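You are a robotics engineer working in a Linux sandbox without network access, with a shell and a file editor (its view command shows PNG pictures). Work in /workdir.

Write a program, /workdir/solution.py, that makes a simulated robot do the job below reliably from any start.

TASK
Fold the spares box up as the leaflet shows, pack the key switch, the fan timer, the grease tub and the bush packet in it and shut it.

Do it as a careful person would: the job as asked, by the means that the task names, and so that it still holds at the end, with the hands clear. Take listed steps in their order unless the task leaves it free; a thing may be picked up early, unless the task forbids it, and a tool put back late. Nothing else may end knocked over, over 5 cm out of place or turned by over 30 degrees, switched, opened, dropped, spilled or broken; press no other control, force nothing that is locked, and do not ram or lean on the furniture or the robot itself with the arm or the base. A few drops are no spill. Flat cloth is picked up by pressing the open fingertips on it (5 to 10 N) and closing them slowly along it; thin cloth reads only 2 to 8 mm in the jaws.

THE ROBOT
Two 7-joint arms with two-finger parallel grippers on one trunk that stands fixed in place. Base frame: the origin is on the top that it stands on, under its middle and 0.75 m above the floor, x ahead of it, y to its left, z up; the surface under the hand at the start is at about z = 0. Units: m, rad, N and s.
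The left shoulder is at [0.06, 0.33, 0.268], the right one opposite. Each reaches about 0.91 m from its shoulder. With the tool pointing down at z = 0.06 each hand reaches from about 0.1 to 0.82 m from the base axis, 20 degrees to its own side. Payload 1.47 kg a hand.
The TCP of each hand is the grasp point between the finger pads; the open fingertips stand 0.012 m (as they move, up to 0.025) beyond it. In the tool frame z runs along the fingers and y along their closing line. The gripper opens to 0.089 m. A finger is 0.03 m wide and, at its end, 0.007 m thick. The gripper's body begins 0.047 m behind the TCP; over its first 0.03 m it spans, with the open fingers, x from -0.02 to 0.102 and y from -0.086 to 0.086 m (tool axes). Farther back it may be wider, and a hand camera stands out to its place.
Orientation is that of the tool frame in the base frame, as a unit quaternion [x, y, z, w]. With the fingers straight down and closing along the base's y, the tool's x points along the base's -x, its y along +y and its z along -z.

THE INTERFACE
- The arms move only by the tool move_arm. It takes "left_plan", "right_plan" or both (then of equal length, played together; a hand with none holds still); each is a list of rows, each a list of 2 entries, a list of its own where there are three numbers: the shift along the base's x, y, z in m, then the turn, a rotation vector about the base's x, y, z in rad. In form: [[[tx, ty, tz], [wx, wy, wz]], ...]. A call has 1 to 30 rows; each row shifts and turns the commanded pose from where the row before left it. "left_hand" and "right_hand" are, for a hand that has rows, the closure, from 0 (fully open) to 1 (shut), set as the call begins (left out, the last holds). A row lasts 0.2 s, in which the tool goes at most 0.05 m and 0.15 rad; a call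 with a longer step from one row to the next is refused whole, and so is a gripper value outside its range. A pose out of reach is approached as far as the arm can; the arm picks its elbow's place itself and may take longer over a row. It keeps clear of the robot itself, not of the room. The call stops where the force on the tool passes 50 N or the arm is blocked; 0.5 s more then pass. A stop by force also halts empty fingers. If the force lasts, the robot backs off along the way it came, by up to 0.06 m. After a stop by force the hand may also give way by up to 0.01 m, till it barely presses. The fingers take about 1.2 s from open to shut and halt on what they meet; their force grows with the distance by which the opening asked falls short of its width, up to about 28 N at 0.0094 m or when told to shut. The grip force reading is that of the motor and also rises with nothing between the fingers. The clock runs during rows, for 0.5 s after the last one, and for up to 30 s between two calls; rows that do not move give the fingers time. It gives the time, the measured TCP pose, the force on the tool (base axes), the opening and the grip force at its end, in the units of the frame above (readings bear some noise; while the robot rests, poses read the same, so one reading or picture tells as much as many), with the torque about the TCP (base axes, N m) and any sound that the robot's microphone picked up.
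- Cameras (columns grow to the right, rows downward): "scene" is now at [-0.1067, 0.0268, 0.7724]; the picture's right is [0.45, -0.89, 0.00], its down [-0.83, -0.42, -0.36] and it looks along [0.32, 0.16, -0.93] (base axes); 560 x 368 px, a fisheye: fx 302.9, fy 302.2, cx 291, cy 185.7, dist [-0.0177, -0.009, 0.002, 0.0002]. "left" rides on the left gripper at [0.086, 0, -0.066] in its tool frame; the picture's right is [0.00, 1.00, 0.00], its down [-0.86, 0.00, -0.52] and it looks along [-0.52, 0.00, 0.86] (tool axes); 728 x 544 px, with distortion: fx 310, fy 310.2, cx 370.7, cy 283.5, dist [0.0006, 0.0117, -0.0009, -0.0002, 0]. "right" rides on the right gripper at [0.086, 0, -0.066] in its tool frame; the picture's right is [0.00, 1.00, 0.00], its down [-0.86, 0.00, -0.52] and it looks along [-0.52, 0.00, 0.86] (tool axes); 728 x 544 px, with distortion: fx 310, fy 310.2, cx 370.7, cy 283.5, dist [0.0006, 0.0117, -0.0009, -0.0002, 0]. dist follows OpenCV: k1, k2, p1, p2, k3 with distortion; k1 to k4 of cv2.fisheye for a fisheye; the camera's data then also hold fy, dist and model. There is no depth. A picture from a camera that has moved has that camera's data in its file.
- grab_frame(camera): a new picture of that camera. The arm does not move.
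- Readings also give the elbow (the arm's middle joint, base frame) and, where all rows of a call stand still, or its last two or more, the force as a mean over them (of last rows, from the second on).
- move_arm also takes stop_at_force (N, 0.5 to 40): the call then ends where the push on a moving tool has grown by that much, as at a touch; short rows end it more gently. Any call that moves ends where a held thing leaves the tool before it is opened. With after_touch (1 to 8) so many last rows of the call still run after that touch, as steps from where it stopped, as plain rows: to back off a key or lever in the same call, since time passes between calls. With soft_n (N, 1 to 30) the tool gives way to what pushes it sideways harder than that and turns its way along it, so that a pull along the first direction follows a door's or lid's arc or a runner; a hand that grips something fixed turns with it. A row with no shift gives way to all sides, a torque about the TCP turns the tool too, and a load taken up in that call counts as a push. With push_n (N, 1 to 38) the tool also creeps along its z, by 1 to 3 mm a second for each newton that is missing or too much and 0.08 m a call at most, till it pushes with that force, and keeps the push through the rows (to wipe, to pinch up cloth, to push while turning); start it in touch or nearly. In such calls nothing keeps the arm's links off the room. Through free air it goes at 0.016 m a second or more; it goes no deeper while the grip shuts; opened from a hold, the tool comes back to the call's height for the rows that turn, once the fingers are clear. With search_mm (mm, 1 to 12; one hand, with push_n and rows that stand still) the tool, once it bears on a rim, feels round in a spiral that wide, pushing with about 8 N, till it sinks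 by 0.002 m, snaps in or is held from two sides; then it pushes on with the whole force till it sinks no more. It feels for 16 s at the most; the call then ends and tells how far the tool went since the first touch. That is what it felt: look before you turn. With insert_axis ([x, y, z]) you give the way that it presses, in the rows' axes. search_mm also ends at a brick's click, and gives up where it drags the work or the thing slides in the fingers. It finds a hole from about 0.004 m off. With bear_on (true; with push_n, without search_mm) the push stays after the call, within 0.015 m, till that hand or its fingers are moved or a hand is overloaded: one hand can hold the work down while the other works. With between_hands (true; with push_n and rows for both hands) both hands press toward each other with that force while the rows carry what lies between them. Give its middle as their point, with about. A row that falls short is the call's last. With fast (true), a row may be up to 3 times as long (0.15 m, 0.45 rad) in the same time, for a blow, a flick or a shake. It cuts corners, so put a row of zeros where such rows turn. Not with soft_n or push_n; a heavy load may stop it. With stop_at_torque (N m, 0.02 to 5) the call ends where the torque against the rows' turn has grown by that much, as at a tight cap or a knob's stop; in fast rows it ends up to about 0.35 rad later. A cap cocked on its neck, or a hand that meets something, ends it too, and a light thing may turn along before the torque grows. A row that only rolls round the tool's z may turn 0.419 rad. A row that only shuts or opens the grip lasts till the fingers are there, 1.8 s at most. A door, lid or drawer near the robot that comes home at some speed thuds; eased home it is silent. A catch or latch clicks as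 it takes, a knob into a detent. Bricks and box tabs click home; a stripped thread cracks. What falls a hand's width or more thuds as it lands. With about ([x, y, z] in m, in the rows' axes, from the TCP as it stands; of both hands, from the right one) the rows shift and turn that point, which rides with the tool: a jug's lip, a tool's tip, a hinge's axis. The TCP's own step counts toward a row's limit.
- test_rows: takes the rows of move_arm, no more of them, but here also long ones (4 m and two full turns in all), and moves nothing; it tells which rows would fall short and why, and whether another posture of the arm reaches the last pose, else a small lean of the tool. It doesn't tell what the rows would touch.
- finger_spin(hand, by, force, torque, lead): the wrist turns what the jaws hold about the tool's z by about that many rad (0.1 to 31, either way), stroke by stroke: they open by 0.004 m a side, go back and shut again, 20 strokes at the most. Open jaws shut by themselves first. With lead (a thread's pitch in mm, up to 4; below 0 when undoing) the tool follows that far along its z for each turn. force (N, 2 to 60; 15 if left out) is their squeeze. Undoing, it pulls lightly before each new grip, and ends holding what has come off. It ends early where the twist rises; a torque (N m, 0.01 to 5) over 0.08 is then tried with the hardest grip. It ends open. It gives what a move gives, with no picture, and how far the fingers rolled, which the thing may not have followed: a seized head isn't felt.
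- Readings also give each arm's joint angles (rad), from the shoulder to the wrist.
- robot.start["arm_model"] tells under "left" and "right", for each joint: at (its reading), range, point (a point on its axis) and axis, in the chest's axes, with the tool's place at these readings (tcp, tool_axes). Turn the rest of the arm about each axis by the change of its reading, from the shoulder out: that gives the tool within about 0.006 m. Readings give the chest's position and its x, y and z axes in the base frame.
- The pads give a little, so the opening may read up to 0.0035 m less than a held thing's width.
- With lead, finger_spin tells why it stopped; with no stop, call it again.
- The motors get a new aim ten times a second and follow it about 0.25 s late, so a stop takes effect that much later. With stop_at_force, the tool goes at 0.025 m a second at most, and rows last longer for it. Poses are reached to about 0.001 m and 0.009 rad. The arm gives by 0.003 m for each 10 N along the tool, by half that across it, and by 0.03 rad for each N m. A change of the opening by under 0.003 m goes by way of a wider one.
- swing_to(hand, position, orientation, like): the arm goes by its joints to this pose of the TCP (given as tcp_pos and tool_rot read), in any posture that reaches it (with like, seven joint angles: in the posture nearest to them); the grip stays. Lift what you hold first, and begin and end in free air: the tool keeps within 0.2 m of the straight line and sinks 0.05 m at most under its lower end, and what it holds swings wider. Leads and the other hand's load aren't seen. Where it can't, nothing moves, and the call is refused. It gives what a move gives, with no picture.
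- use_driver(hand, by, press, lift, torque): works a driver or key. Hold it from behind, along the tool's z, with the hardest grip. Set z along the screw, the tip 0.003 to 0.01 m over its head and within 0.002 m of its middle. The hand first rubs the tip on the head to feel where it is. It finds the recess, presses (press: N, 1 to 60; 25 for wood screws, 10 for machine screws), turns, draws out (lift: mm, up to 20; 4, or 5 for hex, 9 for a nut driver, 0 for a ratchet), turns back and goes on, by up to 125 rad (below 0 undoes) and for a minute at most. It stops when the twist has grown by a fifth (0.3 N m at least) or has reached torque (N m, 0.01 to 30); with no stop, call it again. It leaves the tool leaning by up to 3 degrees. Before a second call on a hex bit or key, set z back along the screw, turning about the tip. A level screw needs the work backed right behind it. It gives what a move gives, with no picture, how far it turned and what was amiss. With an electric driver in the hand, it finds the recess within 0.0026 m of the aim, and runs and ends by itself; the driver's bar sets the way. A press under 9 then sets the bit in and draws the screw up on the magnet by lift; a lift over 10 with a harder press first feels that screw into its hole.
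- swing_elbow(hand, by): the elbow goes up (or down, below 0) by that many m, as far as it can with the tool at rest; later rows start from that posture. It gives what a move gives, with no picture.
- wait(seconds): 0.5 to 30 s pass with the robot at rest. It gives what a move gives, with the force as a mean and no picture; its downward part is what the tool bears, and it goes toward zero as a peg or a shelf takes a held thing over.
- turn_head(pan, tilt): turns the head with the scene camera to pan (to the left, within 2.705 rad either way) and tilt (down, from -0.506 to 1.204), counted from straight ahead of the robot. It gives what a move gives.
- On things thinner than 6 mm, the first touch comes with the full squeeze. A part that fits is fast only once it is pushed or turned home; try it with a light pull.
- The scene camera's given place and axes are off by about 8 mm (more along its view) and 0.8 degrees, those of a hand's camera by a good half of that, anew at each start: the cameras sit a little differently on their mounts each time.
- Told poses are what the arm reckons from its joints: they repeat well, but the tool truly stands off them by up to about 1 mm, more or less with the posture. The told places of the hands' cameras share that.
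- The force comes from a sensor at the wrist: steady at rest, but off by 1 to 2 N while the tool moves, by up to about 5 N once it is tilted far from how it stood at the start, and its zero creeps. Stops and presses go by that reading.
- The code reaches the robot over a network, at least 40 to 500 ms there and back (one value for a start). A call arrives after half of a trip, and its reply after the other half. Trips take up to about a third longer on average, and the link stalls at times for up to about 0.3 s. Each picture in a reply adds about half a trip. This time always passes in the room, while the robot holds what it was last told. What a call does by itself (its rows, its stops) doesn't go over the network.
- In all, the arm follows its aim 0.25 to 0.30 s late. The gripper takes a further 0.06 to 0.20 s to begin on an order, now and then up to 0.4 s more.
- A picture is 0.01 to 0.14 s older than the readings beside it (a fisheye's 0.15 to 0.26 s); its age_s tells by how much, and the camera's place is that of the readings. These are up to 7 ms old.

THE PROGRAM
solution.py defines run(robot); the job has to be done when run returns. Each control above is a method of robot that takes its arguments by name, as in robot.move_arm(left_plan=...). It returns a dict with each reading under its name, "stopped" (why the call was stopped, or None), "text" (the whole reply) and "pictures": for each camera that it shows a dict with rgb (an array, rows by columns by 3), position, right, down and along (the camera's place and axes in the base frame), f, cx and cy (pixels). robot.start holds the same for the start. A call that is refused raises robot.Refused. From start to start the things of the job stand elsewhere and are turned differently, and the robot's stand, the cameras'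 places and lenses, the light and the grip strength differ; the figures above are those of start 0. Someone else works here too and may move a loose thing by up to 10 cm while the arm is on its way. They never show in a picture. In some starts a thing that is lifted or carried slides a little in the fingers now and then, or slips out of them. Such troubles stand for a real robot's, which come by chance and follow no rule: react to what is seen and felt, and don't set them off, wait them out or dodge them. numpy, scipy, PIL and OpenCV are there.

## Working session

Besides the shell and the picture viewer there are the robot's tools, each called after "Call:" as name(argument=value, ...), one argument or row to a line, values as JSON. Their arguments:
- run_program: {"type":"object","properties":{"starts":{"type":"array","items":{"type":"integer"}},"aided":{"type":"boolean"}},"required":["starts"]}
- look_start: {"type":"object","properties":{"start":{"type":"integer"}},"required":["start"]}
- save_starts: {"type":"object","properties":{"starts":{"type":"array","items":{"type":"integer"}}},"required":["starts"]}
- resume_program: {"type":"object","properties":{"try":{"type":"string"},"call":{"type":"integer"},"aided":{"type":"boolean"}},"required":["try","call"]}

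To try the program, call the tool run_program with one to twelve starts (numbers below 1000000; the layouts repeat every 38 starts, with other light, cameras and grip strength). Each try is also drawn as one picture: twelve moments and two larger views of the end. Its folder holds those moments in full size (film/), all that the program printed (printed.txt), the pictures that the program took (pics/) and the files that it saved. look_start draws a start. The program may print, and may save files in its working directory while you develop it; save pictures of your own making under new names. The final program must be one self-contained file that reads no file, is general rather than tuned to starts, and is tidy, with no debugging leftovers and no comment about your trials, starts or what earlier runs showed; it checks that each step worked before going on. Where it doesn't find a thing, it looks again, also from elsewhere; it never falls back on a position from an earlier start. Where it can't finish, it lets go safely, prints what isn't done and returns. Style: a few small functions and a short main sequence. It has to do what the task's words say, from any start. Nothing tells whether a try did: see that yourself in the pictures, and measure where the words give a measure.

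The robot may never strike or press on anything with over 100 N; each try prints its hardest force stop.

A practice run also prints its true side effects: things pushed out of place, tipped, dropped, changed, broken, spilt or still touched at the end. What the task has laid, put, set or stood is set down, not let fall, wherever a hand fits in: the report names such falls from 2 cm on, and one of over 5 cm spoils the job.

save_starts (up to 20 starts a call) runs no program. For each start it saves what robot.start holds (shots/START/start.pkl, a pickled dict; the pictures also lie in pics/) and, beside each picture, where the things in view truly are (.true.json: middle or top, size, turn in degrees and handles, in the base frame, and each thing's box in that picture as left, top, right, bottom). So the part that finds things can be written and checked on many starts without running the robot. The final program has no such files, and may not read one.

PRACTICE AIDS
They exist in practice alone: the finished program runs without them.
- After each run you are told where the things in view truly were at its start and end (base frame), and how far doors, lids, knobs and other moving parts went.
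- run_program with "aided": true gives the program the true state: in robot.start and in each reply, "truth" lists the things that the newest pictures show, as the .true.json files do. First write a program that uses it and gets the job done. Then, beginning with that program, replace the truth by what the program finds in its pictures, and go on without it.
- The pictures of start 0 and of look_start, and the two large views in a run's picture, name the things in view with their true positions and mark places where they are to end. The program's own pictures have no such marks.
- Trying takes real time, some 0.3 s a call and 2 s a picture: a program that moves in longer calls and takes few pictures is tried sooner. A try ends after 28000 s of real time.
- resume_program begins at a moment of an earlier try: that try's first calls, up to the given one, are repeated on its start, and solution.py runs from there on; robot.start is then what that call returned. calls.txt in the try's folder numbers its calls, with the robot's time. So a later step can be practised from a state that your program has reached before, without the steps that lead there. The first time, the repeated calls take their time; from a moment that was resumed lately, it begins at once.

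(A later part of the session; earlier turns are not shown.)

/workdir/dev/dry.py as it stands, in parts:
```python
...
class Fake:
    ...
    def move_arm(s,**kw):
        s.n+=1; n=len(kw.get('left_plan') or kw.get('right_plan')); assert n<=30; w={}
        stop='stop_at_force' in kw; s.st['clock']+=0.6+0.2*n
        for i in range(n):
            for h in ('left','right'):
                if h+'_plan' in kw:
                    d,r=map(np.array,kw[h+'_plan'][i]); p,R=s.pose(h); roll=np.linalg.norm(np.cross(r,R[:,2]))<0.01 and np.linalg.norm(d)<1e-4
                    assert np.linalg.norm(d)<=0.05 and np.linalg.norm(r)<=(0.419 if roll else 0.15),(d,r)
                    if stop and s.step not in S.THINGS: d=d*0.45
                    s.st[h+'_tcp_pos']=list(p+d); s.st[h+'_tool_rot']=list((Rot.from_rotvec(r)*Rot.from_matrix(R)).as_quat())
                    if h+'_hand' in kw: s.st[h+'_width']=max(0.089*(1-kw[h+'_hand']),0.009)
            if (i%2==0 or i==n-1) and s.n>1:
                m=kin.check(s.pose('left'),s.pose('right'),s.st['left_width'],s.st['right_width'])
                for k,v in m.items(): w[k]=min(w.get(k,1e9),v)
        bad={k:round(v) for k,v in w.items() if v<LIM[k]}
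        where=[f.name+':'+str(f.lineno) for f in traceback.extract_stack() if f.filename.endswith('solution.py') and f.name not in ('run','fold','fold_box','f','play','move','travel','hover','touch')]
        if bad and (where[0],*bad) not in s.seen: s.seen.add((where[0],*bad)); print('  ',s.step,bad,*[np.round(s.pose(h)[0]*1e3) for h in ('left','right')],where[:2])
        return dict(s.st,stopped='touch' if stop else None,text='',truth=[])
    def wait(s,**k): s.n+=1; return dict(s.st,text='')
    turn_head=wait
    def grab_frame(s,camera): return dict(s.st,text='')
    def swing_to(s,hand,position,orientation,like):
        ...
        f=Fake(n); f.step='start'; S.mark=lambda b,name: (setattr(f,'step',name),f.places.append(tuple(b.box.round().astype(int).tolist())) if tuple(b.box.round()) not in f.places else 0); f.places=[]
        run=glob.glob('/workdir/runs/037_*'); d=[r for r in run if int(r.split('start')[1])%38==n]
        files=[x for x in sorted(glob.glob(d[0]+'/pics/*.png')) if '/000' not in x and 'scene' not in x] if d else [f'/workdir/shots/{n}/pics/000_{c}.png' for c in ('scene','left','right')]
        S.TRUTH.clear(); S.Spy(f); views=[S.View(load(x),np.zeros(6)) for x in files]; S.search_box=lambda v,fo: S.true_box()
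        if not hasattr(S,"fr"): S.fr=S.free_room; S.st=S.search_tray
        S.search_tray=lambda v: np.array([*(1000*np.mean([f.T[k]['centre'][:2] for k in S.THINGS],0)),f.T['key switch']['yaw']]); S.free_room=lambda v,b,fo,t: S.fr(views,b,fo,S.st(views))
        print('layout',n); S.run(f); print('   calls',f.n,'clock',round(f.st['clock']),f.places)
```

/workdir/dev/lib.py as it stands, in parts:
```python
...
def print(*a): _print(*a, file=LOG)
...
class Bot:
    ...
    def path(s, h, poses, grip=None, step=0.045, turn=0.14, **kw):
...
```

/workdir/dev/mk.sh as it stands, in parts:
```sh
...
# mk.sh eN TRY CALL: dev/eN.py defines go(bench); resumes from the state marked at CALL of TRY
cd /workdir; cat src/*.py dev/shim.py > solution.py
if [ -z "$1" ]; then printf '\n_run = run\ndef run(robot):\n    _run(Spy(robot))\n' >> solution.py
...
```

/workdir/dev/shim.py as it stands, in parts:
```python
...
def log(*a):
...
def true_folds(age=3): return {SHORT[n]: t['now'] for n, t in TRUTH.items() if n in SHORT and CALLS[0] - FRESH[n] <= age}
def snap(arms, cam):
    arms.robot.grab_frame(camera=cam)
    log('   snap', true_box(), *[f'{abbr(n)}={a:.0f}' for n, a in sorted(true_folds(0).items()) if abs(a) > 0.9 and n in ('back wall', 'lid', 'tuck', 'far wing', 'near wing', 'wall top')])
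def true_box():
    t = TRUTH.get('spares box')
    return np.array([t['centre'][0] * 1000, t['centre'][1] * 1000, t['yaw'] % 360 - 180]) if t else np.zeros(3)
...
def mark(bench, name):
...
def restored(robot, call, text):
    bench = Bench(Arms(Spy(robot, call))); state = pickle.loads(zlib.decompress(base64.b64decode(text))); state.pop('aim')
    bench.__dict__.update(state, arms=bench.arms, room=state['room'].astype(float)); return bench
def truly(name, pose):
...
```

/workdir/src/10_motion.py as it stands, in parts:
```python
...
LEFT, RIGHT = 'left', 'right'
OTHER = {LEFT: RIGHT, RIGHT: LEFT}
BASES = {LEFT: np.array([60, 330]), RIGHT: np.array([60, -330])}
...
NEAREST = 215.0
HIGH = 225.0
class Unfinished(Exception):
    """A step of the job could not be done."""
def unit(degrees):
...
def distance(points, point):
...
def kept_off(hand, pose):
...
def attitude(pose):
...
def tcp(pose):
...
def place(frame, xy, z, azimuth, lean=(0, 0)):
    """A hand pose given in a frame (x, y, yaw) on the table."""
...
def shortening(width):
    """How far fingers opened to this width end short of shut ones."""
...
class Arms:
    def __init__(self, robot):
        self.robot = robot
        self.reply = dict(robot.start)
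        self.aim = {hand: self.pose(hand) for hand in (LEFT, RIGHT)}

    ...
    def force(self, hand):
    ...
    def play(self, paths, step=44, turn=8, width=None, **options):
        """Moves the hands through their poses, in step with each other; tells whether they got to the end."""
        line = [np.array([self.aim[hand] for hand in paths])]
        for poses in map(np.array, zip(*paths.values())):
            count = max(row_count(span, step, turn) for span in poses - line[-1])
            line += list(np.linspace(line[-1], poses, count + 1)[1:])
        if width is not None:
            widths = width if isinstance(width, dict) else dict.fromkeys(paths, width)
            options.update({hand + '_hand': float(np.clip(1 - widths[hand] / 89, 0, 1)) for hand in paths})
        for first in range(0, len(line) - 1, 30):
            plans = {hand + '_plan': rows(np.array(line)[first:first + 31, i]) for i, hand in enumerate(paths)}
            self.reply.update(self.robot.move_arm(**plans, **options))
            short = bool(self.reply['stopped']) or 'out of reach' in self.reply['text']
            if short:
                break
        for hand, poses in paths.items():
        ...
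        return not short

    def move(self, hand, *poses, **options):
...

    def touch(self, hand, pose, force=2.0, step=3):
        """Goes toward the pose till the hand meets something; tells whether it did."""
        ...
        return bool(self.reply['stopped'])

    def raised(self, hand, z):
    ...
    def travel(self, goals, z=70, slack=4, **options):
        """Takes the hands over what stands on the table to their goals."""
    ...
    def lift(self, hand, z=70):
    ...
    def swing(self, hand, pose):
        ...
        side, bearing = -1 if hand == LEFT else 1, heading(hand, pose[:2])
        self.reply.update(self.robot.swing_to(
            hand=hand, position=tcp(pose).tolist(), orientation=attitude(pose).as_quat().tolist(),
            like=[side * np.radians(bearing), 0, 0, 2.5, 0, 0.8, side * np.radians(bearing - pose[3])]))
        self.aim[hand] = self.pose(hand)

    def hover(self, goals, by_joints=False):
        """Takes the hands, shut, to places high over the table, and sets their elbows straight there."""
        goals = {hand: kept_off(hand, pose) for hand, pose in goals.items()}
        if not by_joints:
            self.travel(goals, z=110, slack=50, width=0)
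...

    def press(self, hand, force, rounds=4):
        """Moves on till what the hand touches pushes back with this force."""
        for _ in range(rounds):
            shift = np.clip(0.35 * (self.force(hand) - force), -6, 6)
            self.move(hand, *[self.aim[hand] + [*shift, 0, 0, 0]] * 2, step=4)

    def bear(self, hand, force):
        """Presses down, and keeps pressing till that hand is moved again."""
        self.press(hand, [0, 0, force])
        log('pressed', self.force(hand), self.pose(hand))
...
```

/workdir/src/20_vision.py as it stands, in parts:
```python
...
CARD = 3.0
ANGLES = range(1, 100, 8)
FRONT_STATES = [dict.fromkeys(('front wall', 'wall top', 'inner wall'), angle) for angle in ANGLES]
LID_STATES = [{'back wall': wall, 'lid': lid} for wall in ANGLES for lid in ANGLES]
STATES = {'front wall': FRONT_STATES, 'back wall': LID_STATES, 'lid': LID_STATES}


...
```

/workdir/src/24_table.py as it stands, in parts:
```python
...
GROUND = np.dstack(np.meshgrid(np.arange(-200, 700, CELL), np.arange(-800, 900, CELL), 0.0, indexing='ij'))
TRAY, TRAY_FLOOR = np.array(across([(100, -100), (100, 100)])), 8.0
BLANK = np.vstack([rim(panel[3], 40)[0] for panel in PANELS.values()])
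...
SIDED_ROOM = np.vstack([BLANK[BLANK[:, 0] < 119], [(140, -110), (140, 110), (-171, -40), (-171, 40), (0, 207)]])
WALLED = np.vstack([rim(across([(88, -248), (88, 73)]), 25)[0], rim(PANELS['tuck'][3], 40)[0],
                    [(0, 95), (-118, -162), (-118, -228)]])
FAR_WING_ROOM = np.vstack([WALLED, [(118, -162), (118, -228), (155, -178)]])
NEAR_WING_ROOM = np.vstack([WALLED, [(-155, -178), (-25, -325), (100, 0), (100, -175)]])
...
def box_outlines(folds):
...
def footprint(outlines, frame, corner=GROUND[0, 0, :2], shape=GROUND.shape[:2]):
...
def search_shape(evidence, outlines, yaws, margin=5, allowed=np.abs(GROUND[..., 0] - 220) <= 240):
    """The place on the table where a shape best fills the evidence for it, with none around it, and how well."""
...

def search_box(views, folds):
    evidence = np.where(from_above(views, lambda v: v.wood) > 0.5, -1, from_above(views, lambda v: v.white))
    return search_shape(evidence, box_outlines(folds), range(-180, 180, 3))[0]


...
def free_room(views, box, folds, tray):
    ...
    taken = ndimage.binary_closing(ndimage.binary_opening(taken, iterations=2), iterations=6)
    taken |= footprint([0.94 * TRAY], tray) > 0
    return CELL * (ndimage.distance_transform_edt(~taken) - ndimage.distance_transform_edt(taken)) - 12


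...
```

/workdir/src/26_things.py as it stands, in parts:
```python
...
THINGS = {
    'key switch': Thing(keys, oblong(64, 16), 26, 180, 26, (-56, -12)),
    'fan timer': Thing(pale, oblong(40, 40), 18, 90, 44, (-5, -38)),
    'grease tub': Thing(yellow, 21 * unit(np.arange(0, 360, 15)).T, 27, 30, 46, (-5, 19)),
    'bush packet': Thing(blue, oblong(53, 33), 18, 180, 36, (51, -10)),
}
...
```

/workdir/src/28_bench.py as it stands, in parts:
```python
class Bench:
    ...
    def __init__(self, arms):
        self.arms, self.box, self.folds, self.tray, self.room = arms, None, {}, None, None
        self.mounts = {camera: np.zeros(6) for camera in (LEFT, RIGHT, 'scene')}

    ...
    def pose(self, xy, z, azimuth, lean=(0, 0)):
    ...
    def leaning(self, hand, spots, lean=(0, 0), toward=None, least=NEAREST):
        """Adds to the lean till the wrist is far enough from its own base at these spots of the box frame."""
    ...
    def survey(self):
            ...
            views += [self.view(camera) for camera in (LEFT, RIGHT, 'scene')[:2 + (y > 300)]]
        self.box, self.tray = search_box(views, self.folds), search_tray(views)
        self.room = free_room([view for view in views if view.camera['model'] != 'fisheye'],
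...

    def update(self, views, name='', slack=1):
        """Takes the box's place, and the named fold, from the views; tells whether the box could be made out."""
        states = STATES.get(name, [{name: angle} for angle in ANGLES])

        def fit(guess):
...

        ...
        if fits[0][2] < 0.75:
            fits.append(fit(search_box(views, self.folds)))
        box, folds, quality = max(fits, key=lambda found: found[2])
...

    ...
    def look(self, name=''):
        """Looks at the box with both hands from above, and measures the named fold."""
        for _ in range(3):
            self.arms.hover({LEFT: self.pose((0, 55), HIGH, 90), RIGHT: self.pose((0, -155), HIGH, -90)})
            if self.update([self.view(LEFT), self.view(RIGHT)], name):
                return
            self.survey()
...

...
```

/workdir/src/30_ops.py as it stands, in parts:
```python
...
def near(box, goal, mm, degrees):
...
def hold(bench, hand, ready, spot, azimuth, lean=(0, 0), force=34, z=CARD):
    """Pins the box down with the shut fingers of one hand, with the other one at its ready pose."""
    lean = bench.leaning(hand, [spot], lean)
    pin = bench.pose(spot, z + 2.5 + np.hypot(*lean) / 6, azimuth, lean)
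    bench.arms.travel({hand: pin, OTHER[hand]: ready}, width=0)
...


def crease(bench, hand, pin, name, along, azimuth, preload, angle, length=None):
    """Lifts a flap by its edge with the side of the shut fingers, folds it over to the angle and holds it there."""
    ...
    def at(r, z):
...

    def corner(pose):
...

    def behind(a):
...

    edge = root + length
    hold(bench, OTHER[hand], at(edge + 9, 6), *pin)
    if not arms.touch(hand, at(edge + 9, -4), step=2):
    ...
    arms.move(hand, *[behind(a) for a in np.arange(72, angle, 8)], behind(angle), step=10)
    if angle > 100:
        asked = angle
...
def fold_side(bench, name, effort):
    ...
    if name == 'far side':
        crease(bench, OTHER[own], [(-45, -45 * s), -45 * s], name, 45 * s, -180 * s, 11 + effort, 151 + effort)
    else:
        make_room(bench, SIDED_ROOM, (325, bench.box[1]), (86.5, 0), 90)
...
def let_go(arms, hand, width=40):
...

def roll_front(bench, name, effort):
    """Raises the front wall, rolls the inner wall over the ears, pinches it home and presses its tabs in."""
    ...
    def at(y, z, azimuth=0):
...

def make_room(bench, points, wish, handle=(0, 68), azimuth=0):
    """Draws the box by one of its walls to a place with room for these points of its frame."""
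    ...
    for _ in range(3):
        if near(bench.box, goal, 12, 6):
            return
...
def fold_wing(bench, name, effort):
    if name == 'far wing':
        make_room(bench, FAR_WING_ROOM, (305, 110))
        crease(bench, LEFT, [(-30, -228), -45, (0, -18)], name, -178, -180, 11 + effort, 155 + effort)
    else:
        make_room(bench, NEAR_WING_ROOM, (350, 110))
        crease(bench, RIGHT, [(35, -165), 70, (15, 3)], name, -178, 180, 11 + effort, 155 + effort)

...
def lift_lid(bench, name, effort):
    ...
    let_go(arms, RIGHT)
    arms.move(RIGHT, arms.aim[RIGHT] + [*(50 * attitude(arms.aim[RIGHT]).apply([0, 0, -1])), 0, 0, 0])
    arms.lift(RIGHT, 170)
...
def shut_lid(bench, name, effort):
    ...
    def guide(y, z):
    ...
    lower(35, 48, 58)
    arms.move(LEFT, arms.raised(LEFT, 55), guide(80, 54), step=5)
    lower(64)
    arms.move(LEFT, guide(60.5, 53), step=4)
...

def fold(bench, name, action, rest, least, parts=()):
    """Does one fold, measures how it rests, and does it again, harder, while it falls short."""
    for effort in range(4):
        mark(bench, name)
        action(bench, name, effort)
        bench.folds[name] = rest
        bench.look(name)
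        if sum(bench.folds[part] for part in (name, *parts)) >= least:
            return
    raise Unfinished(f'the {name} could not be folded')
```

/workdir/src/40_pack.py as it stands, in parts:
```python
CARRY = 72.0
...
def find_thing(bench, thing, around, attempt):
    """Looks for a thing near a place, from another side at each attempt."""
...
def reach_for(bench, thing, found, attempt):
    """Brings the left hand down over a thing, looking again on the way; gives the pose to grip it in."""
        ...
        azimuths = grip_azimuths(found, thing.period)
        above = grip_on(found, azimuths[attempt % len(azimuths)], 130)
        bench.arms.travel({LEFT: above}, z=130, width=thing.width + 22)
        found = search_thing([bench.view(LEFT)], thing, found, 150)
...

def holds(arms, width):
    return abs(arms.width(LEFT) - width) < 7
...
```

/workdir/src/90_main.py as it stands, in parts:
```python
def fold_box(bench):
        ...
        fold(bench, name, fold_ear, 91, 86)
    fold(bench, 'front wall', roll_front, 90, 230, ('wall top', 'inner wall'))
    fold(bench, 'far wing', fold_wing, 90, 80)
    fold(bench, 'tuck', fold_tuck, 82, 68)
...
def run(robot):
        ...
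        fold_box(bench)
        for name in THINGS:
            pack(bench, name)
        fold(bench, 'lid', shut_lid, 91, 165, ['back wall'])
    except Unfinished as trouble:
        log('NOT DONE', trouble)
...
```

```bash
cd /workdir; cp -r src /tmp/src_044; python3 - <<'E'
def sub(p, *pairs):
    s=open(p).read()
    for a,b in pairs:
        assert s.count(a)==1,(p,a,s.count(a)); s=s.replace(a,b)
    open(p,'w').write(s)
def between(p,a,b,new):
    s=open(p).read(); i=s.index(a); j=s.index(b,i) if b else len(s); open(p,'w').write(s[:i]+new+s[j:])

sub('src/10_motion.py',
("""        self.robot = robot
        self.reply = dict(robot.start)
""","""        self.robot, self.reply, self.clicks = robot, dict(robot.start), 0
"""),
("""            self.reply.update(self.robot.move_arm(**plans, **options))
""","""            self.reply.update(self.robot.move_arm(**plans, **options))
            self.clicks += self.reply.pop('heard', '').count('click')
"""),
("""    def touch(self, hand""","""    def insist(self, hand, *poses, **options):
        \"\"\"Moves, and goes again where the call ends early.\"\"\"
        return any(self.move(hand, *poses, **options) for _ in range(3))

    def touch(self, hand"""),
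("""        for _ in range(3):
            if self.move(hand, self.raised(hand, z)):
                break
""","""        self.insist(hand, self.raised(hand, z))
"""),
("""        self.reply.update(self.robot.swing_to(
            hand=hand, position=tcp(pose).tolist(), orientation=attitude(pose).as_quat().tolist(),
            like=[side * np.radians(bearing), 0, 0, 2.5, 0, 0.8, side * np.radians(bearing - pose[3])]))
        self.aim[hand] = self.pose(hand)
""","""        try:
            self.reply.update(self.robot.swing_to(
                hand=hand, position=tcp(pose).tolist(), orientation=attitude(pose).as_quat().tolist(),
                like=[side * np.radians(bearing), 0, 0, 2.5, 0, 0.8, side * np.radians(bearing - pose[3])]))
            self.aim[hand] = self.pose(hand)
        except self.robot.Refused:
            log('swing refused')
            self.travel({hand: pose}, z=110, slack=50)
"""),
("def press(self, hand, force, rounds=4):","def press(self, hand, force, give, rounds):"),
('"""Moves on till what the hand touches pushes back with this force."""','"""Moves on, by give mm for each newton that is missing, till what the hand touches pushes back so hard."""'),
("np.clip(0.35 * (self.force","np.clip(give * (self.force"),
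("self.press(hand, [0, 0, force])","self.press(hand, [0, 0, force], 0.2, 4)"))

sub('src/20_vision.py',
("""FRONT_STATES = [dict.fromkeys(('front wall', 'wall top', 'inner wall'), angle) for angle in ANGLES]
""",""),
("STATES = {'front wall': FRONT_STATES, 'back wall': LID_STATES, 'lid': LID_STATES}\n",""))
sub('src/28_bench.py',
("states = STATES.get(name, [{name: angle} for angle in ANGLES])","states = LID_STATES if name in LID_STATES[0] else [{name: angle} for angle in ANGLES]"),
("search_box(views, self.folds), search_tray","search_box(views, self.folds, self.box), search_tray"),
("fit(search_box(views, self.folds))","fit(search_box(views, self.folds, self.box))"))
sub('src/24_table.py',
("""def search_box(views, folds):
""","""def search_box(views, folds, last):
    \"\"\"The box's rough place; once it has folds, it is only sought near its last place.\"\"\"
"""),
("""    return search_shape(evidence, box_outlines(folds), range(-180, 180, 3))[0]
""","""    if not folds:
        return search_shape(evidence, box_outlines(folds), range(-180, 180, 3))[0]
    around = distance(GROUND[..., :2], last[:2]) < 130
    return search_shape(evidence, box_outlines(folds), last[2] + np.arange(-45, 46, 3), allowed=around)[0]
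"""),
("taken |= footprint([0.94 * TRAY], tray) > 0","taken |= footprint([1.02 * TRAY], tray) > 0"),
("""WALLED = ""","""EARED_ROOM = np.vstack([BLANK[np.abs(BLANK[:, 0]) < 119], [(-8, 207), (8, 207)]])
WALLED = """))

p='src/30_ops.py'
sub(p,
("""    lean = bench.leaning(hand, [spot], lean)
""","""    reach = distance(bench.pose(spot, z, 0)[:2], BASES[hand])
    lean = bench.leaning(hand, [spot], lean, least=np.clip(reach, NEAREST, 340))
"""),
("151 + effort)\n    else","148 + effort)\n    else"),("151 + effort)\n    bench","148 + effort)\n    bench"),
("""        make_room(bench, FAR_WING_ROOM, (305, 110))
        crease(bench, LEFT, [(-30, -228), -45, (0, -18)], name, -178, -180, 11 + effort, 155 + effort)
""","""        make_room(bench, FAR_WING_ROOM, (305, 60))
        spot = np.clip(245 - bench.box[0], -55, -30), -228
        crease(bench, LEFT, [spot, -70, (0, -18)], name, -174, -180, 11 + effort, 155 + effort)
"""),
("""        make_room(bench, NEAR_WING_ROOM, (350, 110))
        crease(bench, RIGHT, [(35""","""        make_room(bench, NEAR_WING_ROOM, (350, 60))
        crease(bench, RIGHT, [(35"""),
("NEAR_WING_ROOM, (350, 110))","NEAR_WING_ROOM, (350, 60))"),
("    arms.move(RIGHT, arms.aim[RIGHT] + [*(50","    arms.insist(RIGHT, arms.aim[RIGHT] + [*(50"),
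("""    arms.move(LEFT, arms.raised(LEFT, 55), guide(80, 54), step=5)
""","""    arms.lift(LEFT, 66)
    arms.move(LEFT, guide(80, 54), step=5)
"""),
("""def make_room(bench, points, wish, handle=(0, 68), azimuth=0):""","""def make_room(bench, points, wish, handle=(0, 68), azimuth=0, slack=12):"""),
("if near(bench.box, goal, 12, 6):","if near(bench.box, goal, slack, slack / 2):"))
between(p,"    edge = root + length\n","    if angle > 100:","""    def pry():
        \"\"\"Presses on the edge of the flat flap, takes it up along its arc and lets it spring part of the way back.\"\"\"
        arms.move(hand, at(edge + 9, table + 0.3), at(edge - 1, table + 0.3), step=3)
        arms.press(hand, [*(preload * out), 2], 0.35, 5)
        felt = root + np.clip(corner(arms.pose(hand))[0] - edge, -2.5, 2.5)
        arm, low = np.subtract(corner(arms.aim[hand]), (felt, 0))
        log('edge', table, np.array(corner(arms.pose(hand))) - (edge, table), arms.force(hand), length - arm, low, arms.aim[hand][4:])
        for angles in np.split(np.arange(3, 65, 3), [4, 9]):
            arms.move(hand, *[at(felt + r, low + z) for r, z in max(arm, length - 13) * unit(angles).T], step=6)
            push = np.array([arms.force(hand)[:2] @ out, arms.force(hand)[2]]) @ unit(angles[-1])
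            arm += np.clip(0.3 * (push - preload), -1.5, 1.5)
            log('lifted', push, np.hypot(*np.subtract(corner(arms.pose(hand)), (felt, table))) - length)
        arms.move(hand, at(root + 0.7 * length, length), at(edge + 8, length / 2), at(edge + 8, table + 2), step=15)
        return felt

    edge = root + length
    hold(bench, OTHER[hand], at(edge + 9, 6), *pin)
    touched = arms.touch(hand, at(edge + 9, -4), step=2)
    table = corner(arms.pose(hand))[1]
    if not touched or table > 3:
        return
    if bench.folds.get(name, 0) < 15:
        root = pry()
    log('  pried', true_folds(0).get(name) if snap(arms, hand) else '')
    arms.move(hand, *[behind(a) for a in np.arange(18, angle, 8)], behind(angle), step=8)
""")
between(p,"def roll_front(","def make_room(",'''def roll_front(bench, effort):
    """Raises the front wall and lays the inner wall over the ears; tells whether the fingers rest on it."""
    pin = [(0, -56), 0, (0, -24), 28]
    if 'inner wall' in bench.folds:
        hold(bench, RIGHT, bench.pose((0, 142), 10, 90), *pin)
        way = (105, 22), (89, 30), (88, 46), (83, 52), (70, 54)
    else:
        make_room(bench, EARED_ROOM, bench.box[:2], (86.5, 0), 90, slack=8)
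        crease(bench, LEFT, pin, 'front wall', 0, 90, 8 + effort, 90, length=94.5)
        way = (88, 84), (72, 82), (59, 73), (45, 62), (47, 55)
    bench.arms.move(LEFT, *[bench.pose((0, y), z, 90) for y, z in way], step=6)
    log('rolled', bench.arms.force(LEFT))
    return bench.arms.touch(LEFT, bench.pose((0, 52), 42, 90), force=7)


def pinch_front(bench):
    """Follows the inner wall down with the inner finger and pinches it against the front wall."""
    arms = bench.arms

    def jaws(inner, z, width):
        return bench.pose((0, inner + width / 2), z - shortening(width), 0)

    log('topped', arms.force(LEFT), arms.pose(LEFT)[2])
    arms.move(LEFT, bench.pose((0, 45), 49, 90), bench.pose((0, 36), 49, 0), step=6)
    for inner, z, width in ((36, 49, 14), (36, 49, 30), (35, 49, 45), (35, 49, 58), (35, 41, 58), (35, 38, 44),
                            (38, 32, 38), (43, 24, 33)):
        arms.move(LEFT, *[jaws(inner, z, width)] * 2, width=width, step=6)
    for _ in range(3):
        arms.insist(LEFT, *[jaws(48, 18, 28)] * 2, width=28, step=6)
        arms.insist(LEFT, jaws(46, 6, 28), step=4)
        log('down', arms.force(LEFT), arms.width(LEFT), arms.pose(LEFT)[2])
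        arms.insist(LEFT, *[bench.pose((0, 68), 6, 0)] * 12, width=0)
        log('pinch', arms.width(LEFT), arms.force(LEFT))
        if arms.width(LEFT) < 11:
            break
    for width in (5, 8.5, 12, 36):
        arms.move(LEFT, *[bench.pose((0, 68), 6, 0)] * 3, width=width)
    arms.lift(LEFT)


def fold_front(bench):
    """Rolls the front wall over the ears and presses it down till its tabs are heard to click."""
    arms, parts, locked = bench.arms, ('front wall', 'wall top', 'inner wall'), bench.arms.clicks + 2
    for effort in range(4):
        mark(bench, 'front wall')
        if roll_front(bench, effort):
            pinch_front(bench)
            bench.folds.update(dict.fromkeys(parts, 48))
            for x in (0, -45, 45):
                if x == 0 or arms.clicks < locked:
                    arms.travel({LEFT: bench.pose((x, 66), 56, 90)}, width=0)
                    arms.touch(LEFT, bench.pose((x, 66), 25, 90), force=25)
                    log('seated', arms.force(LEFT), arms.pose(LEFT)[2])
        if arms.clicks >= locked:
            bench.folds.update(dict.fromkeys((*parts, 'far front ear', 'near front ear'), 90))
            bench.folds.update({'far side': 89, 'near side': 89})
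            return bench.look()
        bench.look()
    raise Unfinished('the front wall could not be locked')


''')
between(p,"def fold(bench","",'''def fold(bench, name, action, rest, least, parts=()):
    """Does one fold, measures how it rests, and does it again, harder, while it falls short."""
    for effort in range(4):
        mark(bench, name)
        action(bench, name, effort)
        bench.folds[name] = rest
        bench.look(name)
        if sum(bench.folds[part] for part in (name, *parts)) >= least:
            return
    raise Unfinished(f'the {name} could not be folded')
''')

p='src/40_pack.py'
sub(p,("width=thing.width + 22)","width=thing.width + (22, 9)[attempt % 2])"),
("azimuths[attempt % len(azimuths)]","azimuths[(attempt + 1) // 2 % len(azimuths)]"))
between(p,"def holds(","",'''def holds(arms):
    return 15 < arms.width(LEFT) < 60


def take(arms, grip):
    """Grips a thing from above and lifts it; tells whether it is in the jaws."""
    opening = arms.width(LEFT)
    arms.touch(LEFT, grip + [0, 0, np.hypot(*grip[4:]) / 4, 0, 0, 0], force=4, step=5)
    log('down', grip, arms.pose(LEFT)[2], arms.force(LEFT))
    if arms.pose(LEFT)[2] < grip[2] + 8:
        arms.move(LEFT, *[arms.aim[LEFT]] * 5, width=0)
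        log('grip', arms.width(LEFT), arms.force(LEFT))
        if holds(arms):
            arms.move(LEFT, arms.raised(LEFT, CARRY), step=15)
            return holds(arms)
        let_go(arms, LEFT, opening)
    return False


def lower(arms, pose):
    """Carries what the left hand holds over the pose and lowers it; tells whether it came to stand there."""
    arms.lift(LEFT, CARRY)
    way = np.linspace(arms.aim[LEFT], [*pose[:2], CARRY, *pose[3:]], 7)[1:]
    arrived = arms.move(LEFT, *[kept_off(LEFT, point) for point in way[:-1]], way[-1], step=30)
    log('carried', arms.width(LEFT), arms.force(LEFT), arms.pose(LEFT))
    if arrived and holds(arms):
        arms.touch(LEFT, pose - [0, 0, 9, 0, 0, 0], force=4, step=5)
        log('set', arms.pose(LEFT)[2] - pose[2], arms.width(LEFT), arms.force(LEFT))
    return holds(arms) and arms.pose(LEFT)[2] < pose[2] + 12


def pack(bench, name, attempt):
    """Tries to put one thing in its place in the box, and else puts it back; tells whether it is packed."""
    mark(bench, name)
    arms, thing, packed = bench.arms, THINGS[name], False
    grip = reach_for(bench, thing, find_thing(bench, thing, bench.lost.get(name, bench.tray), attempt), attempt)
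    truly(name, grip)
    if grip is not None and take(arms, grip):
        packed = lower(arms, bench.pose(thing.slot, CARD + 6, 90, (0, grip[4:] @ unit(grip[3]))))
        if not packed and holds(arms):
            lower(arms, grip)
        bench.lost[name] = arms.pose(LEFT)
        let_go(arms, LEFT, arms.width(LEFT) + 8)
    arms.lift(LEFT, HIGH)
    bench.look()
    truly(name, bench.pose(thing.slot, 0, 90))
    return packed


def pack_things(bench):
    """Packs the things in turn; one that is hemmed in waits till the others are gone."""
    rest = list(THINGS)
    for first in range(0, 8, 2):
        rest = [name for name in rest if not (pack(bench, name, first) or pack(bench, name, first + 1))]
    if rest:
        raise Unfinished('the ' + ' and the '.join(rest) + ' could not be packed')
''')
sub('src/28_bench.py',("self.tray, self.room = arms, None, {}, None, None","self.tray, self.room, self.lost = arms, None, {}, None, None, {}"))
sub('src/90_main.py',("    fold(bench, 'front wall', roll_front, 90, 230, ('wall top', 'inner wall'))\n","    fold_front(bench)\n"),
("""        for name in THINGS:
            pack(bench, name)
""","        pack_things(bench)\n"),
("165, ['back wall'])\n","172, ['back wall'])\n        log('DONE')\n"))
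sub('dev/shim.py',("""'near wing', 'wall top')])
""","""'near wing', 'wall top')])
    return True
"""),("""    log('   snap'""","""    if not quiet: log('   snap'"""),("def snap(arms, cam):","def snap(arms, cam, quiet=False):"),
("bench.__dict__.update(state,","bench.__dict__.update(state,"))
sub('src/30_ops.py',("if snap(arms, hand) else","if snap(arms, hand, True) else"))
sub('dev/dry.py',("S.search_box=lambda v,fo: S.true_box()","S.search_box=lambda v,fo,l: S.true_box()"),
("return dict(s.st,stopped='touch' if stop else None,text='',truth=[])","return dict(s.st,stopped='touch' if stop else None,text='',truth=[],heard='click click' if kw.get('stop_at_force')==25 else '')"),
("def grab_frame(s,camera): return dict(s.st,text='')","def grab_frame(s,camera): return dict(s.st,text='')"))
E
bash dev/mk.sh; time python3 dev/dry.py 0 13 15 22 23 29 2>&1 | cut -c1-200
```

```text
layout 0
   calls 369 clock 694 [(300, -135, 0), (305, -20, 0), (350, 0, 0)]
layout 13
   far wing {'arms': 8} [376.   6.  39.] [253. -50.   9.] ['fold_wing:916', 'crease:777']
   calls 375 clock 704 [(285, 165, 0), (325, 205, 0), (305, 180, 0), (350, 195, 0)]
layout 15
   near wing {'ownR': 14} [ 391. -284.   31.] [ 213. -297.   33.] ['fold_wing:919', 'crease:769']
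   calls 378 clock 722 [(335, -210, 0), (335, -215, -5), (305, -140, 0), (350, -120, 0)]
layout 22
   calls 384 clock 722 [(255, -165, 0), (285, -160, 0), (295, -45, -5), (325, -45, 0)]
layout 23
   calls 385 clock 727 [(300, -35, 0), (325, -35, 0), (305, 60, 0), (350, 60, 0)]
layout 29
   far side {'arms': 10} [ 310. -130.   47.] [ 198. -218.    9.] ['fold_side:791', 'crease:777']
   near side {'arms': -5, 'hands': -1} [ 281. -124.   31.] [  85. -133.   30.] ['fold_side:794', 'crease:769']
   near side {'arms': 1} [ 240. -120.  249.] [ 275. -330.  249.] ['look:624']
   near back ear {'ownR': 9} [ 154. -132.   41.] [ 114. -258.   45.] ['fold_ear:829', 'pinch:800']
   near back ear {'ownR': 9} [ 154. -132.   41.] [ 186. -216.   45.] ['fold_ear:830']
   near front ear {'arms': 16} [ 183. -126.   43.] [ 154. -190.   41.] ['fold_ear:830']
   near front ear {'arms': 16} [ 192. -105.   43.] [ 154. -190.   41.] ['fold_ear:832']
   near front ear {'j7L': -2} [ 240. -120.  249.] [ 275. -330.  249.] ['look:624']
   near wing {'arms': -10, 'ownR': 15} [ 336. -254.   31.] [ 160. -263.   34.] ['fold_wing:919', 'crease:769']
   near wing {'ownR': 16} [ 336. -254.   31.] [ 160. -263.   34.] ['fold_wing:919', 'crease:769']
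   near wing {'arms': 7} [ 336. -254.   10.] [ 181. -264.   35.] ['fold_wing:919', 'crease:775']
   near wing {'arms': 4, 'ownR': 19} [295. -35. 249.] [ 295. -245.  249.] ['look:624']
   calls 386 clock 738 [(240, -175, 0), (240, -185, -5), (245, -75, 0), (295, -90, 0)]
real	0m47.827s
user	0m43.548s
sys	0m4.265s
```

```bash
cd /workdir; python3 - <<'E'
p='dev/dry.py'; s=open(p).read()
s=s.replace("run=glob.glob('/workdir/runs/037_*'); d=[r for r in run if int(r.split('start')[1])%38==n]","run=sorted(glob.glob('/workdir/runs/0[4-9]*_*')+glob.glob('/workdir/runs/037_*'))[::-1]; d=[r for r in run if int(r.split('start')[1])%38==n and ('037_' in r or os.path.exists(r+'/log.txt') and 'survey' in open(r+'/log.txt').read(600))]")
s=s.replace("and 'scene' not in x] if d","and 'scene' not in x][:6] if d")
s=s.replace("print('layout',n)","print('layout',n,d[0][-12:] if d else '')")
open(p,'w').write(s)
E
sed -i 's/np.clip(reach, NEAREST, 340)/np.clip(reach, NEAREST, 320)/' src/30_ops.py; bash dev/mk.sh; python3 dev/dry.py 13 15 22 29 2>&1 | cut -c1-200; grep -E "carry|slide " runs/044_start29/log.txt | cut -c1-100; python3 dev/room.py 044_start29:168 2>&1 | tail -1
```

```text
layout 13 /044_start13
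   far wing {'arms': 18} [376.   6.  39.] [252. -52.   9.] ['fold_wing:916', 'crease:777']
   calls 375 clock 704 [(280, 165, 0), (325, 200, 0), (305, 180, 0), (350, 195, 0)]
layout 15 /044_start15
   near wing {'ownR': 16} [ 391. -279.   31.] [ 213. -292.   33.] ['fold_wing:919', 'crease:769']
   calls 377 clock 715 [(315, -210, 0), (325, -210, 0), (310, -110, 0), (350, -115, 0)]
layout 22 /044_start22
   calls 384 clock 722 [(265, -170, 0), (290, -165, 0), (285, -50, 0), (330, -55, 0)]
layout 29 /044_start29
   far side {'arms': 11} [ 401. -178.   30.] [ 192. -228.   31.] ['fold_side:791', 'crease:769']
   far side {'arms': -1} [ 250. -141.  249.] [ 274. -355.  249.] ['look:624']
   near side {'arms': -10, 'hands': -6} [ 304. -162.   31.] [ 109. -137.   30.] ['fold_side:794', 'crease:769']
   near back ear {'ownR': 6, 'j4R': -4} [ 177. -147.   41.] [ 117. -264.   45.] ['fold_ear:829', 'pinch:800']
   near back ear {'ownR': 6, 'j4R': -4} [ 177. -147.   41.] [ 195. -236.   45.] ['fold_ear:830']
   near front ear {'j7L': 2} [142. -94.  43.] [ 167. -204.   41.] ['fold_ear:829', 'pinch:800']
   near front ear {'j7L': -5} [ 206. -147.   43.] [ 167. -204.   41.] ['fold_ear:830']
   near wing {'arms': -12, 'ownR': 11} [ 336. -259.   31.] [ 160. -268.   35.] ['fold_wing:919', 'crease:769']
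   near wing {'ownR': 12} [ 336. -259.   31.] [ 160. -268.   35.] ['fold_wing:919', 'crease:769']
   near wing {'arms': 1} [ 336. -259.   10.] [ 185. -269.   37.] ['fold_wing:919', 'crease:775']
   near wing {'arms': 2, 'ownR': 16} [295. -40. 249.] [ 295. -250.  249.] ['look:624']
   calls 386 clock 740 [(240, -195, -10), (255, -205, -10), (245, -85, 0), (295, -95, 0)]
[17] slide [ 240. -185.    0.] [103 -30] [ -35 -255] 26 [ 171.6 -165.5   26.7] 2.4
[30] slide [ 240. -185.    0.] [100  95] [  88 -195] 13 [ 135.6 -189.3   16.3] -16.0
[41] slide [ 240. -185.    0.] [ 45 138] [  88 -195] 49 [ 240. -185.    0.] 2.4
[54] slide [ 240. -185.    0.] [-100   95] [100 -88] 49 [ 240. -185.    0.] -6.3
[66] slide [ 240. -185.    0.] [-45 138] [  35 -255] 49 [ 240. -185.    0.] 0.6
[77] slide [ 240. -185.    0.] [-45 138] [  35 -255] 49 [ 240. -185.    0.] 2.4
[168] carry [ 265. -190.  -10.] 8.0
[316] carry [245. -75.   0.] 8.0
[352] carry [330. -75. -10.] 5.9
[268. 144.  72.] [ 238.7 -189.1    1.1]
```

View /tmp/m.png

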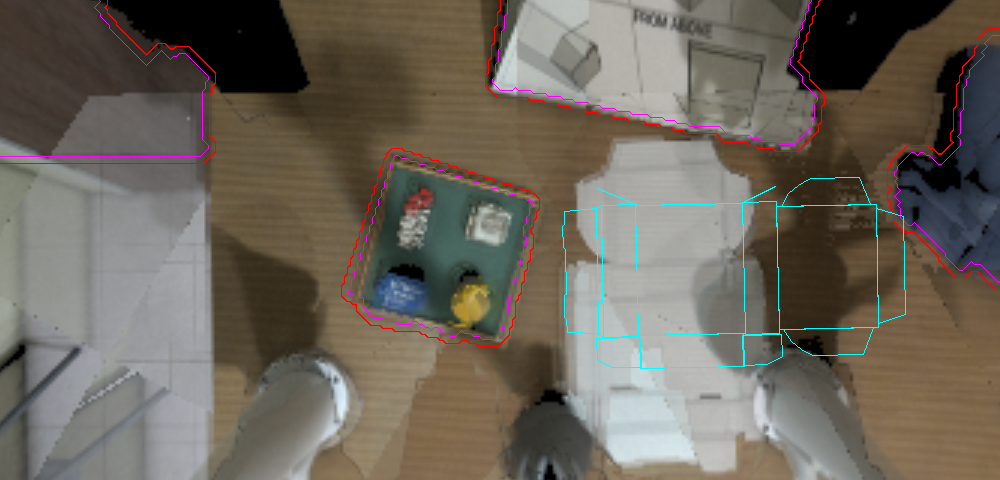

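```bash
cd /workdir; sed -i 's/footprint(\[1.02 \* TRAY\], tray)/footprint([0.94 * TRAY], tray)/' src/24_table.py; bash dev/mk.sh; python3 dev/dry.py 15 29 2>&1 | cut -c1-200; cat > dev/e15.py <<'E'
def go(bench):
    try:
        fold(bench, 'lid', shut_lid, 91, 172, ['back wall']); log('DONE')
    except Unfinished as trouble:
        log('NOT DONE', trouble)
E
```

```text
layout 15 /044_start15
   calls 377 clock 715 [(310, -195, 0), (325, -200, 0), (305, -100, 0), (350, -100, 0)]
layout 29 /044_start29
   far side {'arms': 6} [ 310. -140.   47.] [ 198. -228.    9.] ['fold_side:791', 'crease:777']
   near side {'arms': 3} [ 309. -152.   31.] [ 114. -128.   30.] ['fold_side:794', 'crease:769']
   near side {'arms': 8} [ 270. -141.  249.] [ 274. -352.  249.] ['look:624']
   near back ear {'ownR': 17} [ 182. -137.   41.] [ 122. -254.   45.] ['fold_ear:829', 'pinch:800']
   near back ear {'ownR': 17} [ 182. -137.   41.] [ 200. -226.   45.] ['fold_ear:830']
   near front ear {'j7L': -1} [147. -84.  44.] [ 172. -195.   42.] ['fold_ear:829', 'pinch:800']
   near front ear {'j7L': -1} [ 211. -137.   44.] [ 172. -195.   42.] ['fold_ear:830']
   near wing {'arms': -4, 'ownR': 15} [ 341. -254.   31.] [ 164. -263.   34.] ['fold_wing:919', 'crease:769']
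   near wing {'ownR': 16} [ 341. -254.   31.] [ 164. -263.   34.] ['fold_wing:919', 'crease:769']
   near wing {'arms': 14} [ 341. -254.   10.] [ 182. -264.   33.] ['fold_wing:919', 'crease:775']
   calls 386 clock 737 [(240, -185, 0), (260, -195, -10), (245, -75, 0), (300, -90, 0)]
```

Call:
run_program(
  starts=[0,1,5,7,10,13,15,23,27,29,31,34],
  aided=true,
)

```text
start 0: the program ran to its end; ended at 533 s after 309 calls; force stops 0; side effects: none; picture: runs/045_start0/film.png
truly, at the start (base frame, m): spares box middle [0.213, -0.179, 0.002], turned 167.0 degrees; key switch middle [0.248, 0.241, 0.022], turned -175.0 degrees; spares box inside top [0.213, -0.18, 0.003], turned 167.0 degrees; fan timer middle [0.271, 0.153, 0.024], turned -175.0 degrees; grease tub middle [0.176, 0.139, 0.022], turned -175.0 degrees; bush packet middle [0.152, 0.228, 0.019], turned -85.0 degrees; box leaflet middle [0.591, -0.155, 0.133], turned -86.0 degrees; spares box left front ear middle [0.341, -0.109, 0.002], turned to -0.0 degrees (shut 90.0, open 0.0); spares box left side middle [0.319, -0.203, 0.002], turned to 0.0 degrees (shut 90.0, open 0.0); spares box inner wall middle [0.246, -0.037, 0.002], turned to 0.0 degrees (shut 90.0, open 0.0); spares box wall top middle [0.24, -0.062, 0.002], turned to -0.0 degrees (shut 90.0, open 0.0); spares box front wall middle [0.234, -0.087, 0.002], turned to -0.0 degrees (shut 90.0, open 0.0); spares tray middle [0.217, 0.188, 0.007], turned -175.0 degrees; spares box left back ear middle [0.298, -0.295, 0.002], turned to 0.0 degrees (shut 90.0, open 0.0); rim cap middle [0.442, 0.235, 0.645], turned -90.0 degrees; rim cap middle [0.442, 0.28, 0.645], turned -90.0 degrees
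truly, at the end (base frame, m): spares box middle [0.319, -0.121, 0.002], turned 176.0 degrees; key switch middle [0.248, 0.241, 0.022], turned -175.0 degrees; spares box inside top [0.319, -0.123, 0.003], turned 176.0 degrees; fan timer middle [0.271, 0.153, 0.024], turned -175.0 degrees; grease tub middle [0.176, 0.139, 0.022], turned -175.0 degrees; bush packet middle [0.152, 0.228, 0.019], turned -85.0 degrees; spares box right front ear middle [0.263, -0.047, 0.028], turned to 86.0 degrees (shut 90.0, open 0.0); spares box left front ear middle [0.384, -0.061, 0.026], turned to 95.8 degrees (shut 90.0, open 0.0); spares box right back ear middle [0.25, -0.185, 0.027], turned to 89.7 degrees (shut 90.0, open 0.0); spares box left side middle [0.407, -0.128, 0.024], turned to 85.4 degrees (shut 90.0, open 0.0); spares box left back ear middle [0.377, -0.191, 0.026], turned to 96.9 degrees (shut 90.0, open 0.0); spares box right side middle [0.23, -0.115, 0.024], turned to 82.4 degrees (shut 90.0, open 0.0); spares box lid middle [0.306, -0.304, 0.002], turned to -0.0 degrees (shut 90.0, open 0.0); spares box front wall middle [0.326, -0.027, 0.002], turned to 0.3 degrees (shut 90.0, open 0.0); spares box back wall middle [0.312, -0.215, 0.002], turned to 0.0 degrees (shut 90.0, open 0.0); spares box wall top middle [0.328, -0.002, 0.002], turned to 2.3 degrees (shut 90.0, open 0.0)
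truly, parts that move: spares box left front ear turns from 90 (shut) to 0 (open) degrees: -0 at the start, -28.2 to 168.1 on the way, 95.8 at the end; spares box left side turns from 90 (shut) to 0 (open) degrees: 0 at the start, -0.1 to 146.9 on the way, 85.4 at the end; spares box inner wall turns from 90 (shut) to 0 (open) degrees: 0 at the start, -1.5 to 13.2 on the way, -1.5 at the end; spares box wall top turns from 90 (shut) to 0 (open) degrees: -0 at the start, -0.6 to 15 on the way, 2.3 at the end; spares box front wall turns from 90 (shut) to 0 (open) degrees: -0 at the start, -0 to 14.2 on the way, 0.3 at the end; spares box left back ear turns from 90 (shut) to 0 (open) degrees: 0 at the start, -28.2 to 169.9 on the way, 96.9 at the end; spares box right front ear turns from 90 (shut) to 0 (open) degrees: -0 at the start, -25.3 to 151.6 on the way, 86 at the end; spares box back wall turns from 90 (shut) to 0 (open) degrees: -0 at the start, -0.2 to 1.1 on the way, 0 at the end
Not done: the front wall could not be locked

start 1: the program ran to its end; ended at 1192 s after 608 calls; force stops 0; side effects: none; picture: runs/045_start1/film.png
truly, at the start (base frame, m): spares box middle [0.203, 0.147, 0.002], turned 160.0 degrees; key switch middle [0.154, 0.594, 0.022], turned -81.0 degrees; spares box inside top [0.203, 0.145, 0.003], turned 160.0 degrees; fan timer middle [0.241, 0.622, 0.024], turned -81.0 degrees; grease tub middle [0.26, 0.529, 0.022], turned -81.0 degrees; bush packet middle [0.173, 0.499, 0.019], turned 9.0 degrees; spares tray middle [0.209, 0.567, 0.007], turned -81.0 degrees; spares box left side middle [0.306, 0.11, 0.002], turned to 0.0 degrees (shut 90.0, open 0.0); rim cap middle [0.442, 0.07, 0.645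], turned -90.0 degrees; spares box left back ear middle [0.275, 0.022, 0.002], turned to 0.0 degrees (shut 90.0, open 0.0); rim cap middle [0.442, 0.025, 0.645], turned -90.0 degrees; rim cap middle [0.442, -0.02, 0.645], turned -90.0 degrees; spares box left front ear middle [0.339, 0.201, 0.002], turned to -0.0 degrees (shut 90.0, open 0.0); box leaflet middle [0.58, 0.241, 0.133], turned -90.0 degrees; fan vane middle [0.442, 0.14, 0.655], turned 0.0 degrees; spinner nut middle [0.522, 0.125, 0.649], turned -90.0 degrees
truly, at the end (base frame, m): spares box middle [0.355, 0.195, 0.002], turned 179.0 degrees; key switch middle [0.295, 0.187, 0.017], turned -91.0 degrees; spares box inside top [0.355, 0.194, 0.003], turned 179.0 degrees; fan timer middle [0.346, 0.159, 0.019], turned -87.0 degrees; grease tub middle [0.35, 0.215, 0.017], turned -67.0 degrees; bush packet middle [0.405, 0.183, 0.014], turned 89.0 degrees; spares box lid flap middle [0.354, 0.146, 0.164], turned to 81.9 degrees (shut 90.0, open 0.0); spares box lid middle [0.353, 0.112, 0.102], turned to 52.0 degrees (shut 90.0, open 0.0); spares box left lid wing middle [0.436, 0.127, 0.1], turned to 89.1 degrees (shut 90.0, open 0.0); spares box right lid wing middle [0.271, 0.131, 0.1], turned to 87.8 degrees (shut 90.0, open 0.0); spares box wall top middle [0.356, 0.264, 0.047], turned to 87.3 degrees (shut 90.0, open 0.0); spares box inner wall middle [0.356, 0.26, 0.025], turned to 91.8 degrees (shut 90.0, open 0.0); spares box front wall middle [0.356, 0.267, 0.024], turned to 89.4 degrees (shut 90.0, open 0.0); spares box back wall middle [0.353, 0.11, 0.019], turned to 52.0 degrees (shut 90.0, open 0.0); spares box left side middle [0.441, 0.193, 0.024], turned to 91.2 degrees (shut 90.0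, open 0.0); spares box right side middle [0.268, 0.197, 0.024], turned to 90.1 degrees (shut 90.0, open 0.0)
truly, parts that move: spares box left side turns from 90 (shut) to 0 (open) degrees: 0 at the start, 0 to 145.9 on the way, 91.2 at the end; spares box left back ear turns from 90 (shut) to 0 (open) degrees: 0 at the start, -26.6 to 172 on the way, 91.8 at the end; spares box left front ear turns from 90 (shut) to 0 (open) degrees: -0 at the start, -26.6 to 167.6 on the way, 89.6 at the end; spares box back wall turns from 90 (shut) to 0 (open) degrees: -0 at the start, -0.7 to 90.8 on the way, 52 at the end; spares box left lid wing turns from 90 (shut) to 0 (open) degrees: 0 at the start, -0.1 to 155 on the way, 89.1 at the end; spares box front wall turns from 90 (shut) to 0 (open) degrees: -0 at the start, -0.1 to 92.5 on the way, 89.4 at the end; spares box lid turns from 90 (shut) to 0 (open) degrees: 0 at the start, -0.2 to 91.3 on the way, 52 at the end; spares box wall top turns from 90 (shut) to 0 (open) degrees: -0 at the start, -0.1 to 98 on the way, 87.3 at the end
Not done: the lid could not be folded

start 5: the program ran to its end; ended at 1071 s after 601 calls; force stops 0; side effects: none; picture: runs/045_start5/film.png
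truly, at the start (base frame, m): spares box middle [0.232, -0.153, 0.002], turned 97.0 degrees; key switch middle [0.275, 0.174, 0.022], turned 161.0 degrees; spares box inside top [0.231, -0.153, 0.003], turned 97.0 degrees; fan timer middle [0.26, 0.084, 0.024], turned 161.0 degrees; grease tub middle [0.168, 0.11, 0.022], turned 161.0 degrees; bush packet middle [0.181, 0.201, 0.019], turned -109.0 degrees; spares box inner wall middle [0.377, -0.135, 0.002], turned to 0.0 degrees (shut 90.0, open 0.0); spares box wall top middle [0.352, -0.138, 0.002], turned to -0.0 degrees (shut 90.0, open 0.0); spares box front wall middle [0.326, -0.141, 0.002], turned to -0.0 degrees (shut 90.0, open 0.0); box leaflet middle [0.601, -0.04, 0.133], turned -85.0 degrees; spares box right front ear middle [0.315, -0.033, 0.002], turned to -0.0 degrees (shut 90.0, open 0.0); fan vane middle [0.442, -0.09, 0.655], turned 0.0 degrees; spares box left front ear middle [0.342, -0.249, 0.002], turned to -0.0 degrees (shut 90.0, open 0.0); fan vane middle [0.442, -0.16, 0.655], turned 0.0 degrees; rim cap middle [0.442, -0.23, 0.645], turned -90.0 degrees; fan vane middle [0.442, -0.02, 0.655], turned 0.0 degrees
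truly, at the end (base frame, m): spares box inside top [0.363, -0.088, 0.003], turned 178.0 degrees; spares box wall top middle [0.365, -0.018, 0.047], turned to 87.6 degrees (shut 90.0, open 0.0); spares box lid middle [0.362, -0.094, 0.044], turned to 95.1 degrees (shut 90.0, open 0.0); spares box inner wall middle [0.365, -0.022, 0.025], turned to 91.4 degrees (shut 90.0, open 0.0); spares box front wall middle [0.365, -0.015, 0.024], turned to 89.3 degrees (shut 90.0, open 0.0); spares box lid flap middle [0.365, -0.027, 0.023], turned to 84.5 degrees (shut 90.0, open 0.0); spares box back wall middle [0.36, -0.159, 0.024], turned to 87.3 degrees (shut 90.0, open 0.0); spares box right lid wing middle [0.28, -0.089, 0.027], turned to 87.6 degrees (shut 90.0, open 0.0); spares box left lid wing middle [0.445, -0.094, 0.027], turned to 87.7 degrees (shut 90.0, open 0.0); spares box right side middle [0.276, -0.084, 0.024], turned to 89.7 degrees (shut 90.0, open 0.0); spares box left side middle [0.449, -0.09, 0.024], turned to 89.9 degrees (shut 90.0, open 0.0); box leaflet middle [0.601, -0.04, 0.133], turned -85.0 degrees; spares tray middle [0.225, 0.138, 0.007], turned 161.0 degrees; blue work shorts middle [0.39, -0.555, 0.029], its own corners (two of the hem, then the upper outer ends) [[0.356, -0.601, 0.002], [0.452, -0.59, 0.001], [0.458, -0.596, 0.035], [0.391, -0.642, 0.001]], the middle of its top edge [0.479, -0.543, 0.055], 24% lying open; rim cap middle [0.442, -0.23, 0.645], turned -90.0 degrees; rim cap middle [0.442, -0.275, 0.645], turned -90.0 degrees
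truly, parts that move: spares box inner wall turns from 90 (shut) to 0 (open) degrees: 0 at the start, 0 to 108.3 on the way, 91.4 at the end; spares box wall top turns from 90 (shut) to 0 (open) degrees: -0 at the start, -0.1 to 97.7 on the way, 87.6 at the end; spares box front wall turns from 90 (shut) to 0 (open) degrees: -0 at the start, -0 to 92.3 on the way, 89.3 at the end; spares box right front ear turns from 90 (shut) to 0 (open) degrees: -0 at the start, -26 to 150.9 on the way, 89.6 at the end; spares box left front ear turns from 90 (shut) to 0 (open) degrees: -0 at the start, -26.9 to 165.6 on the way, 89.6 at the end; spares box right side turns from 90 (shut) to 0 (open) degrees: 0 at the start, 0 to 145.4 on the way, 89.7 at the end; spares box left side turns from 90 (shut) to 0 (open) degrees: 0 at the start, 0 to 146 on the way, 89.9 at the end; spares box back wall turns from 90 (shut) to 0 (open) degrees: -0 at the start, -0.4 to 90.8 on the way, 87.3 at the end

start 7: the program ran to its end; ended at 1536 s after 812 calls; force stops 0; side effects: none; picture: runs/045_start7/film.png
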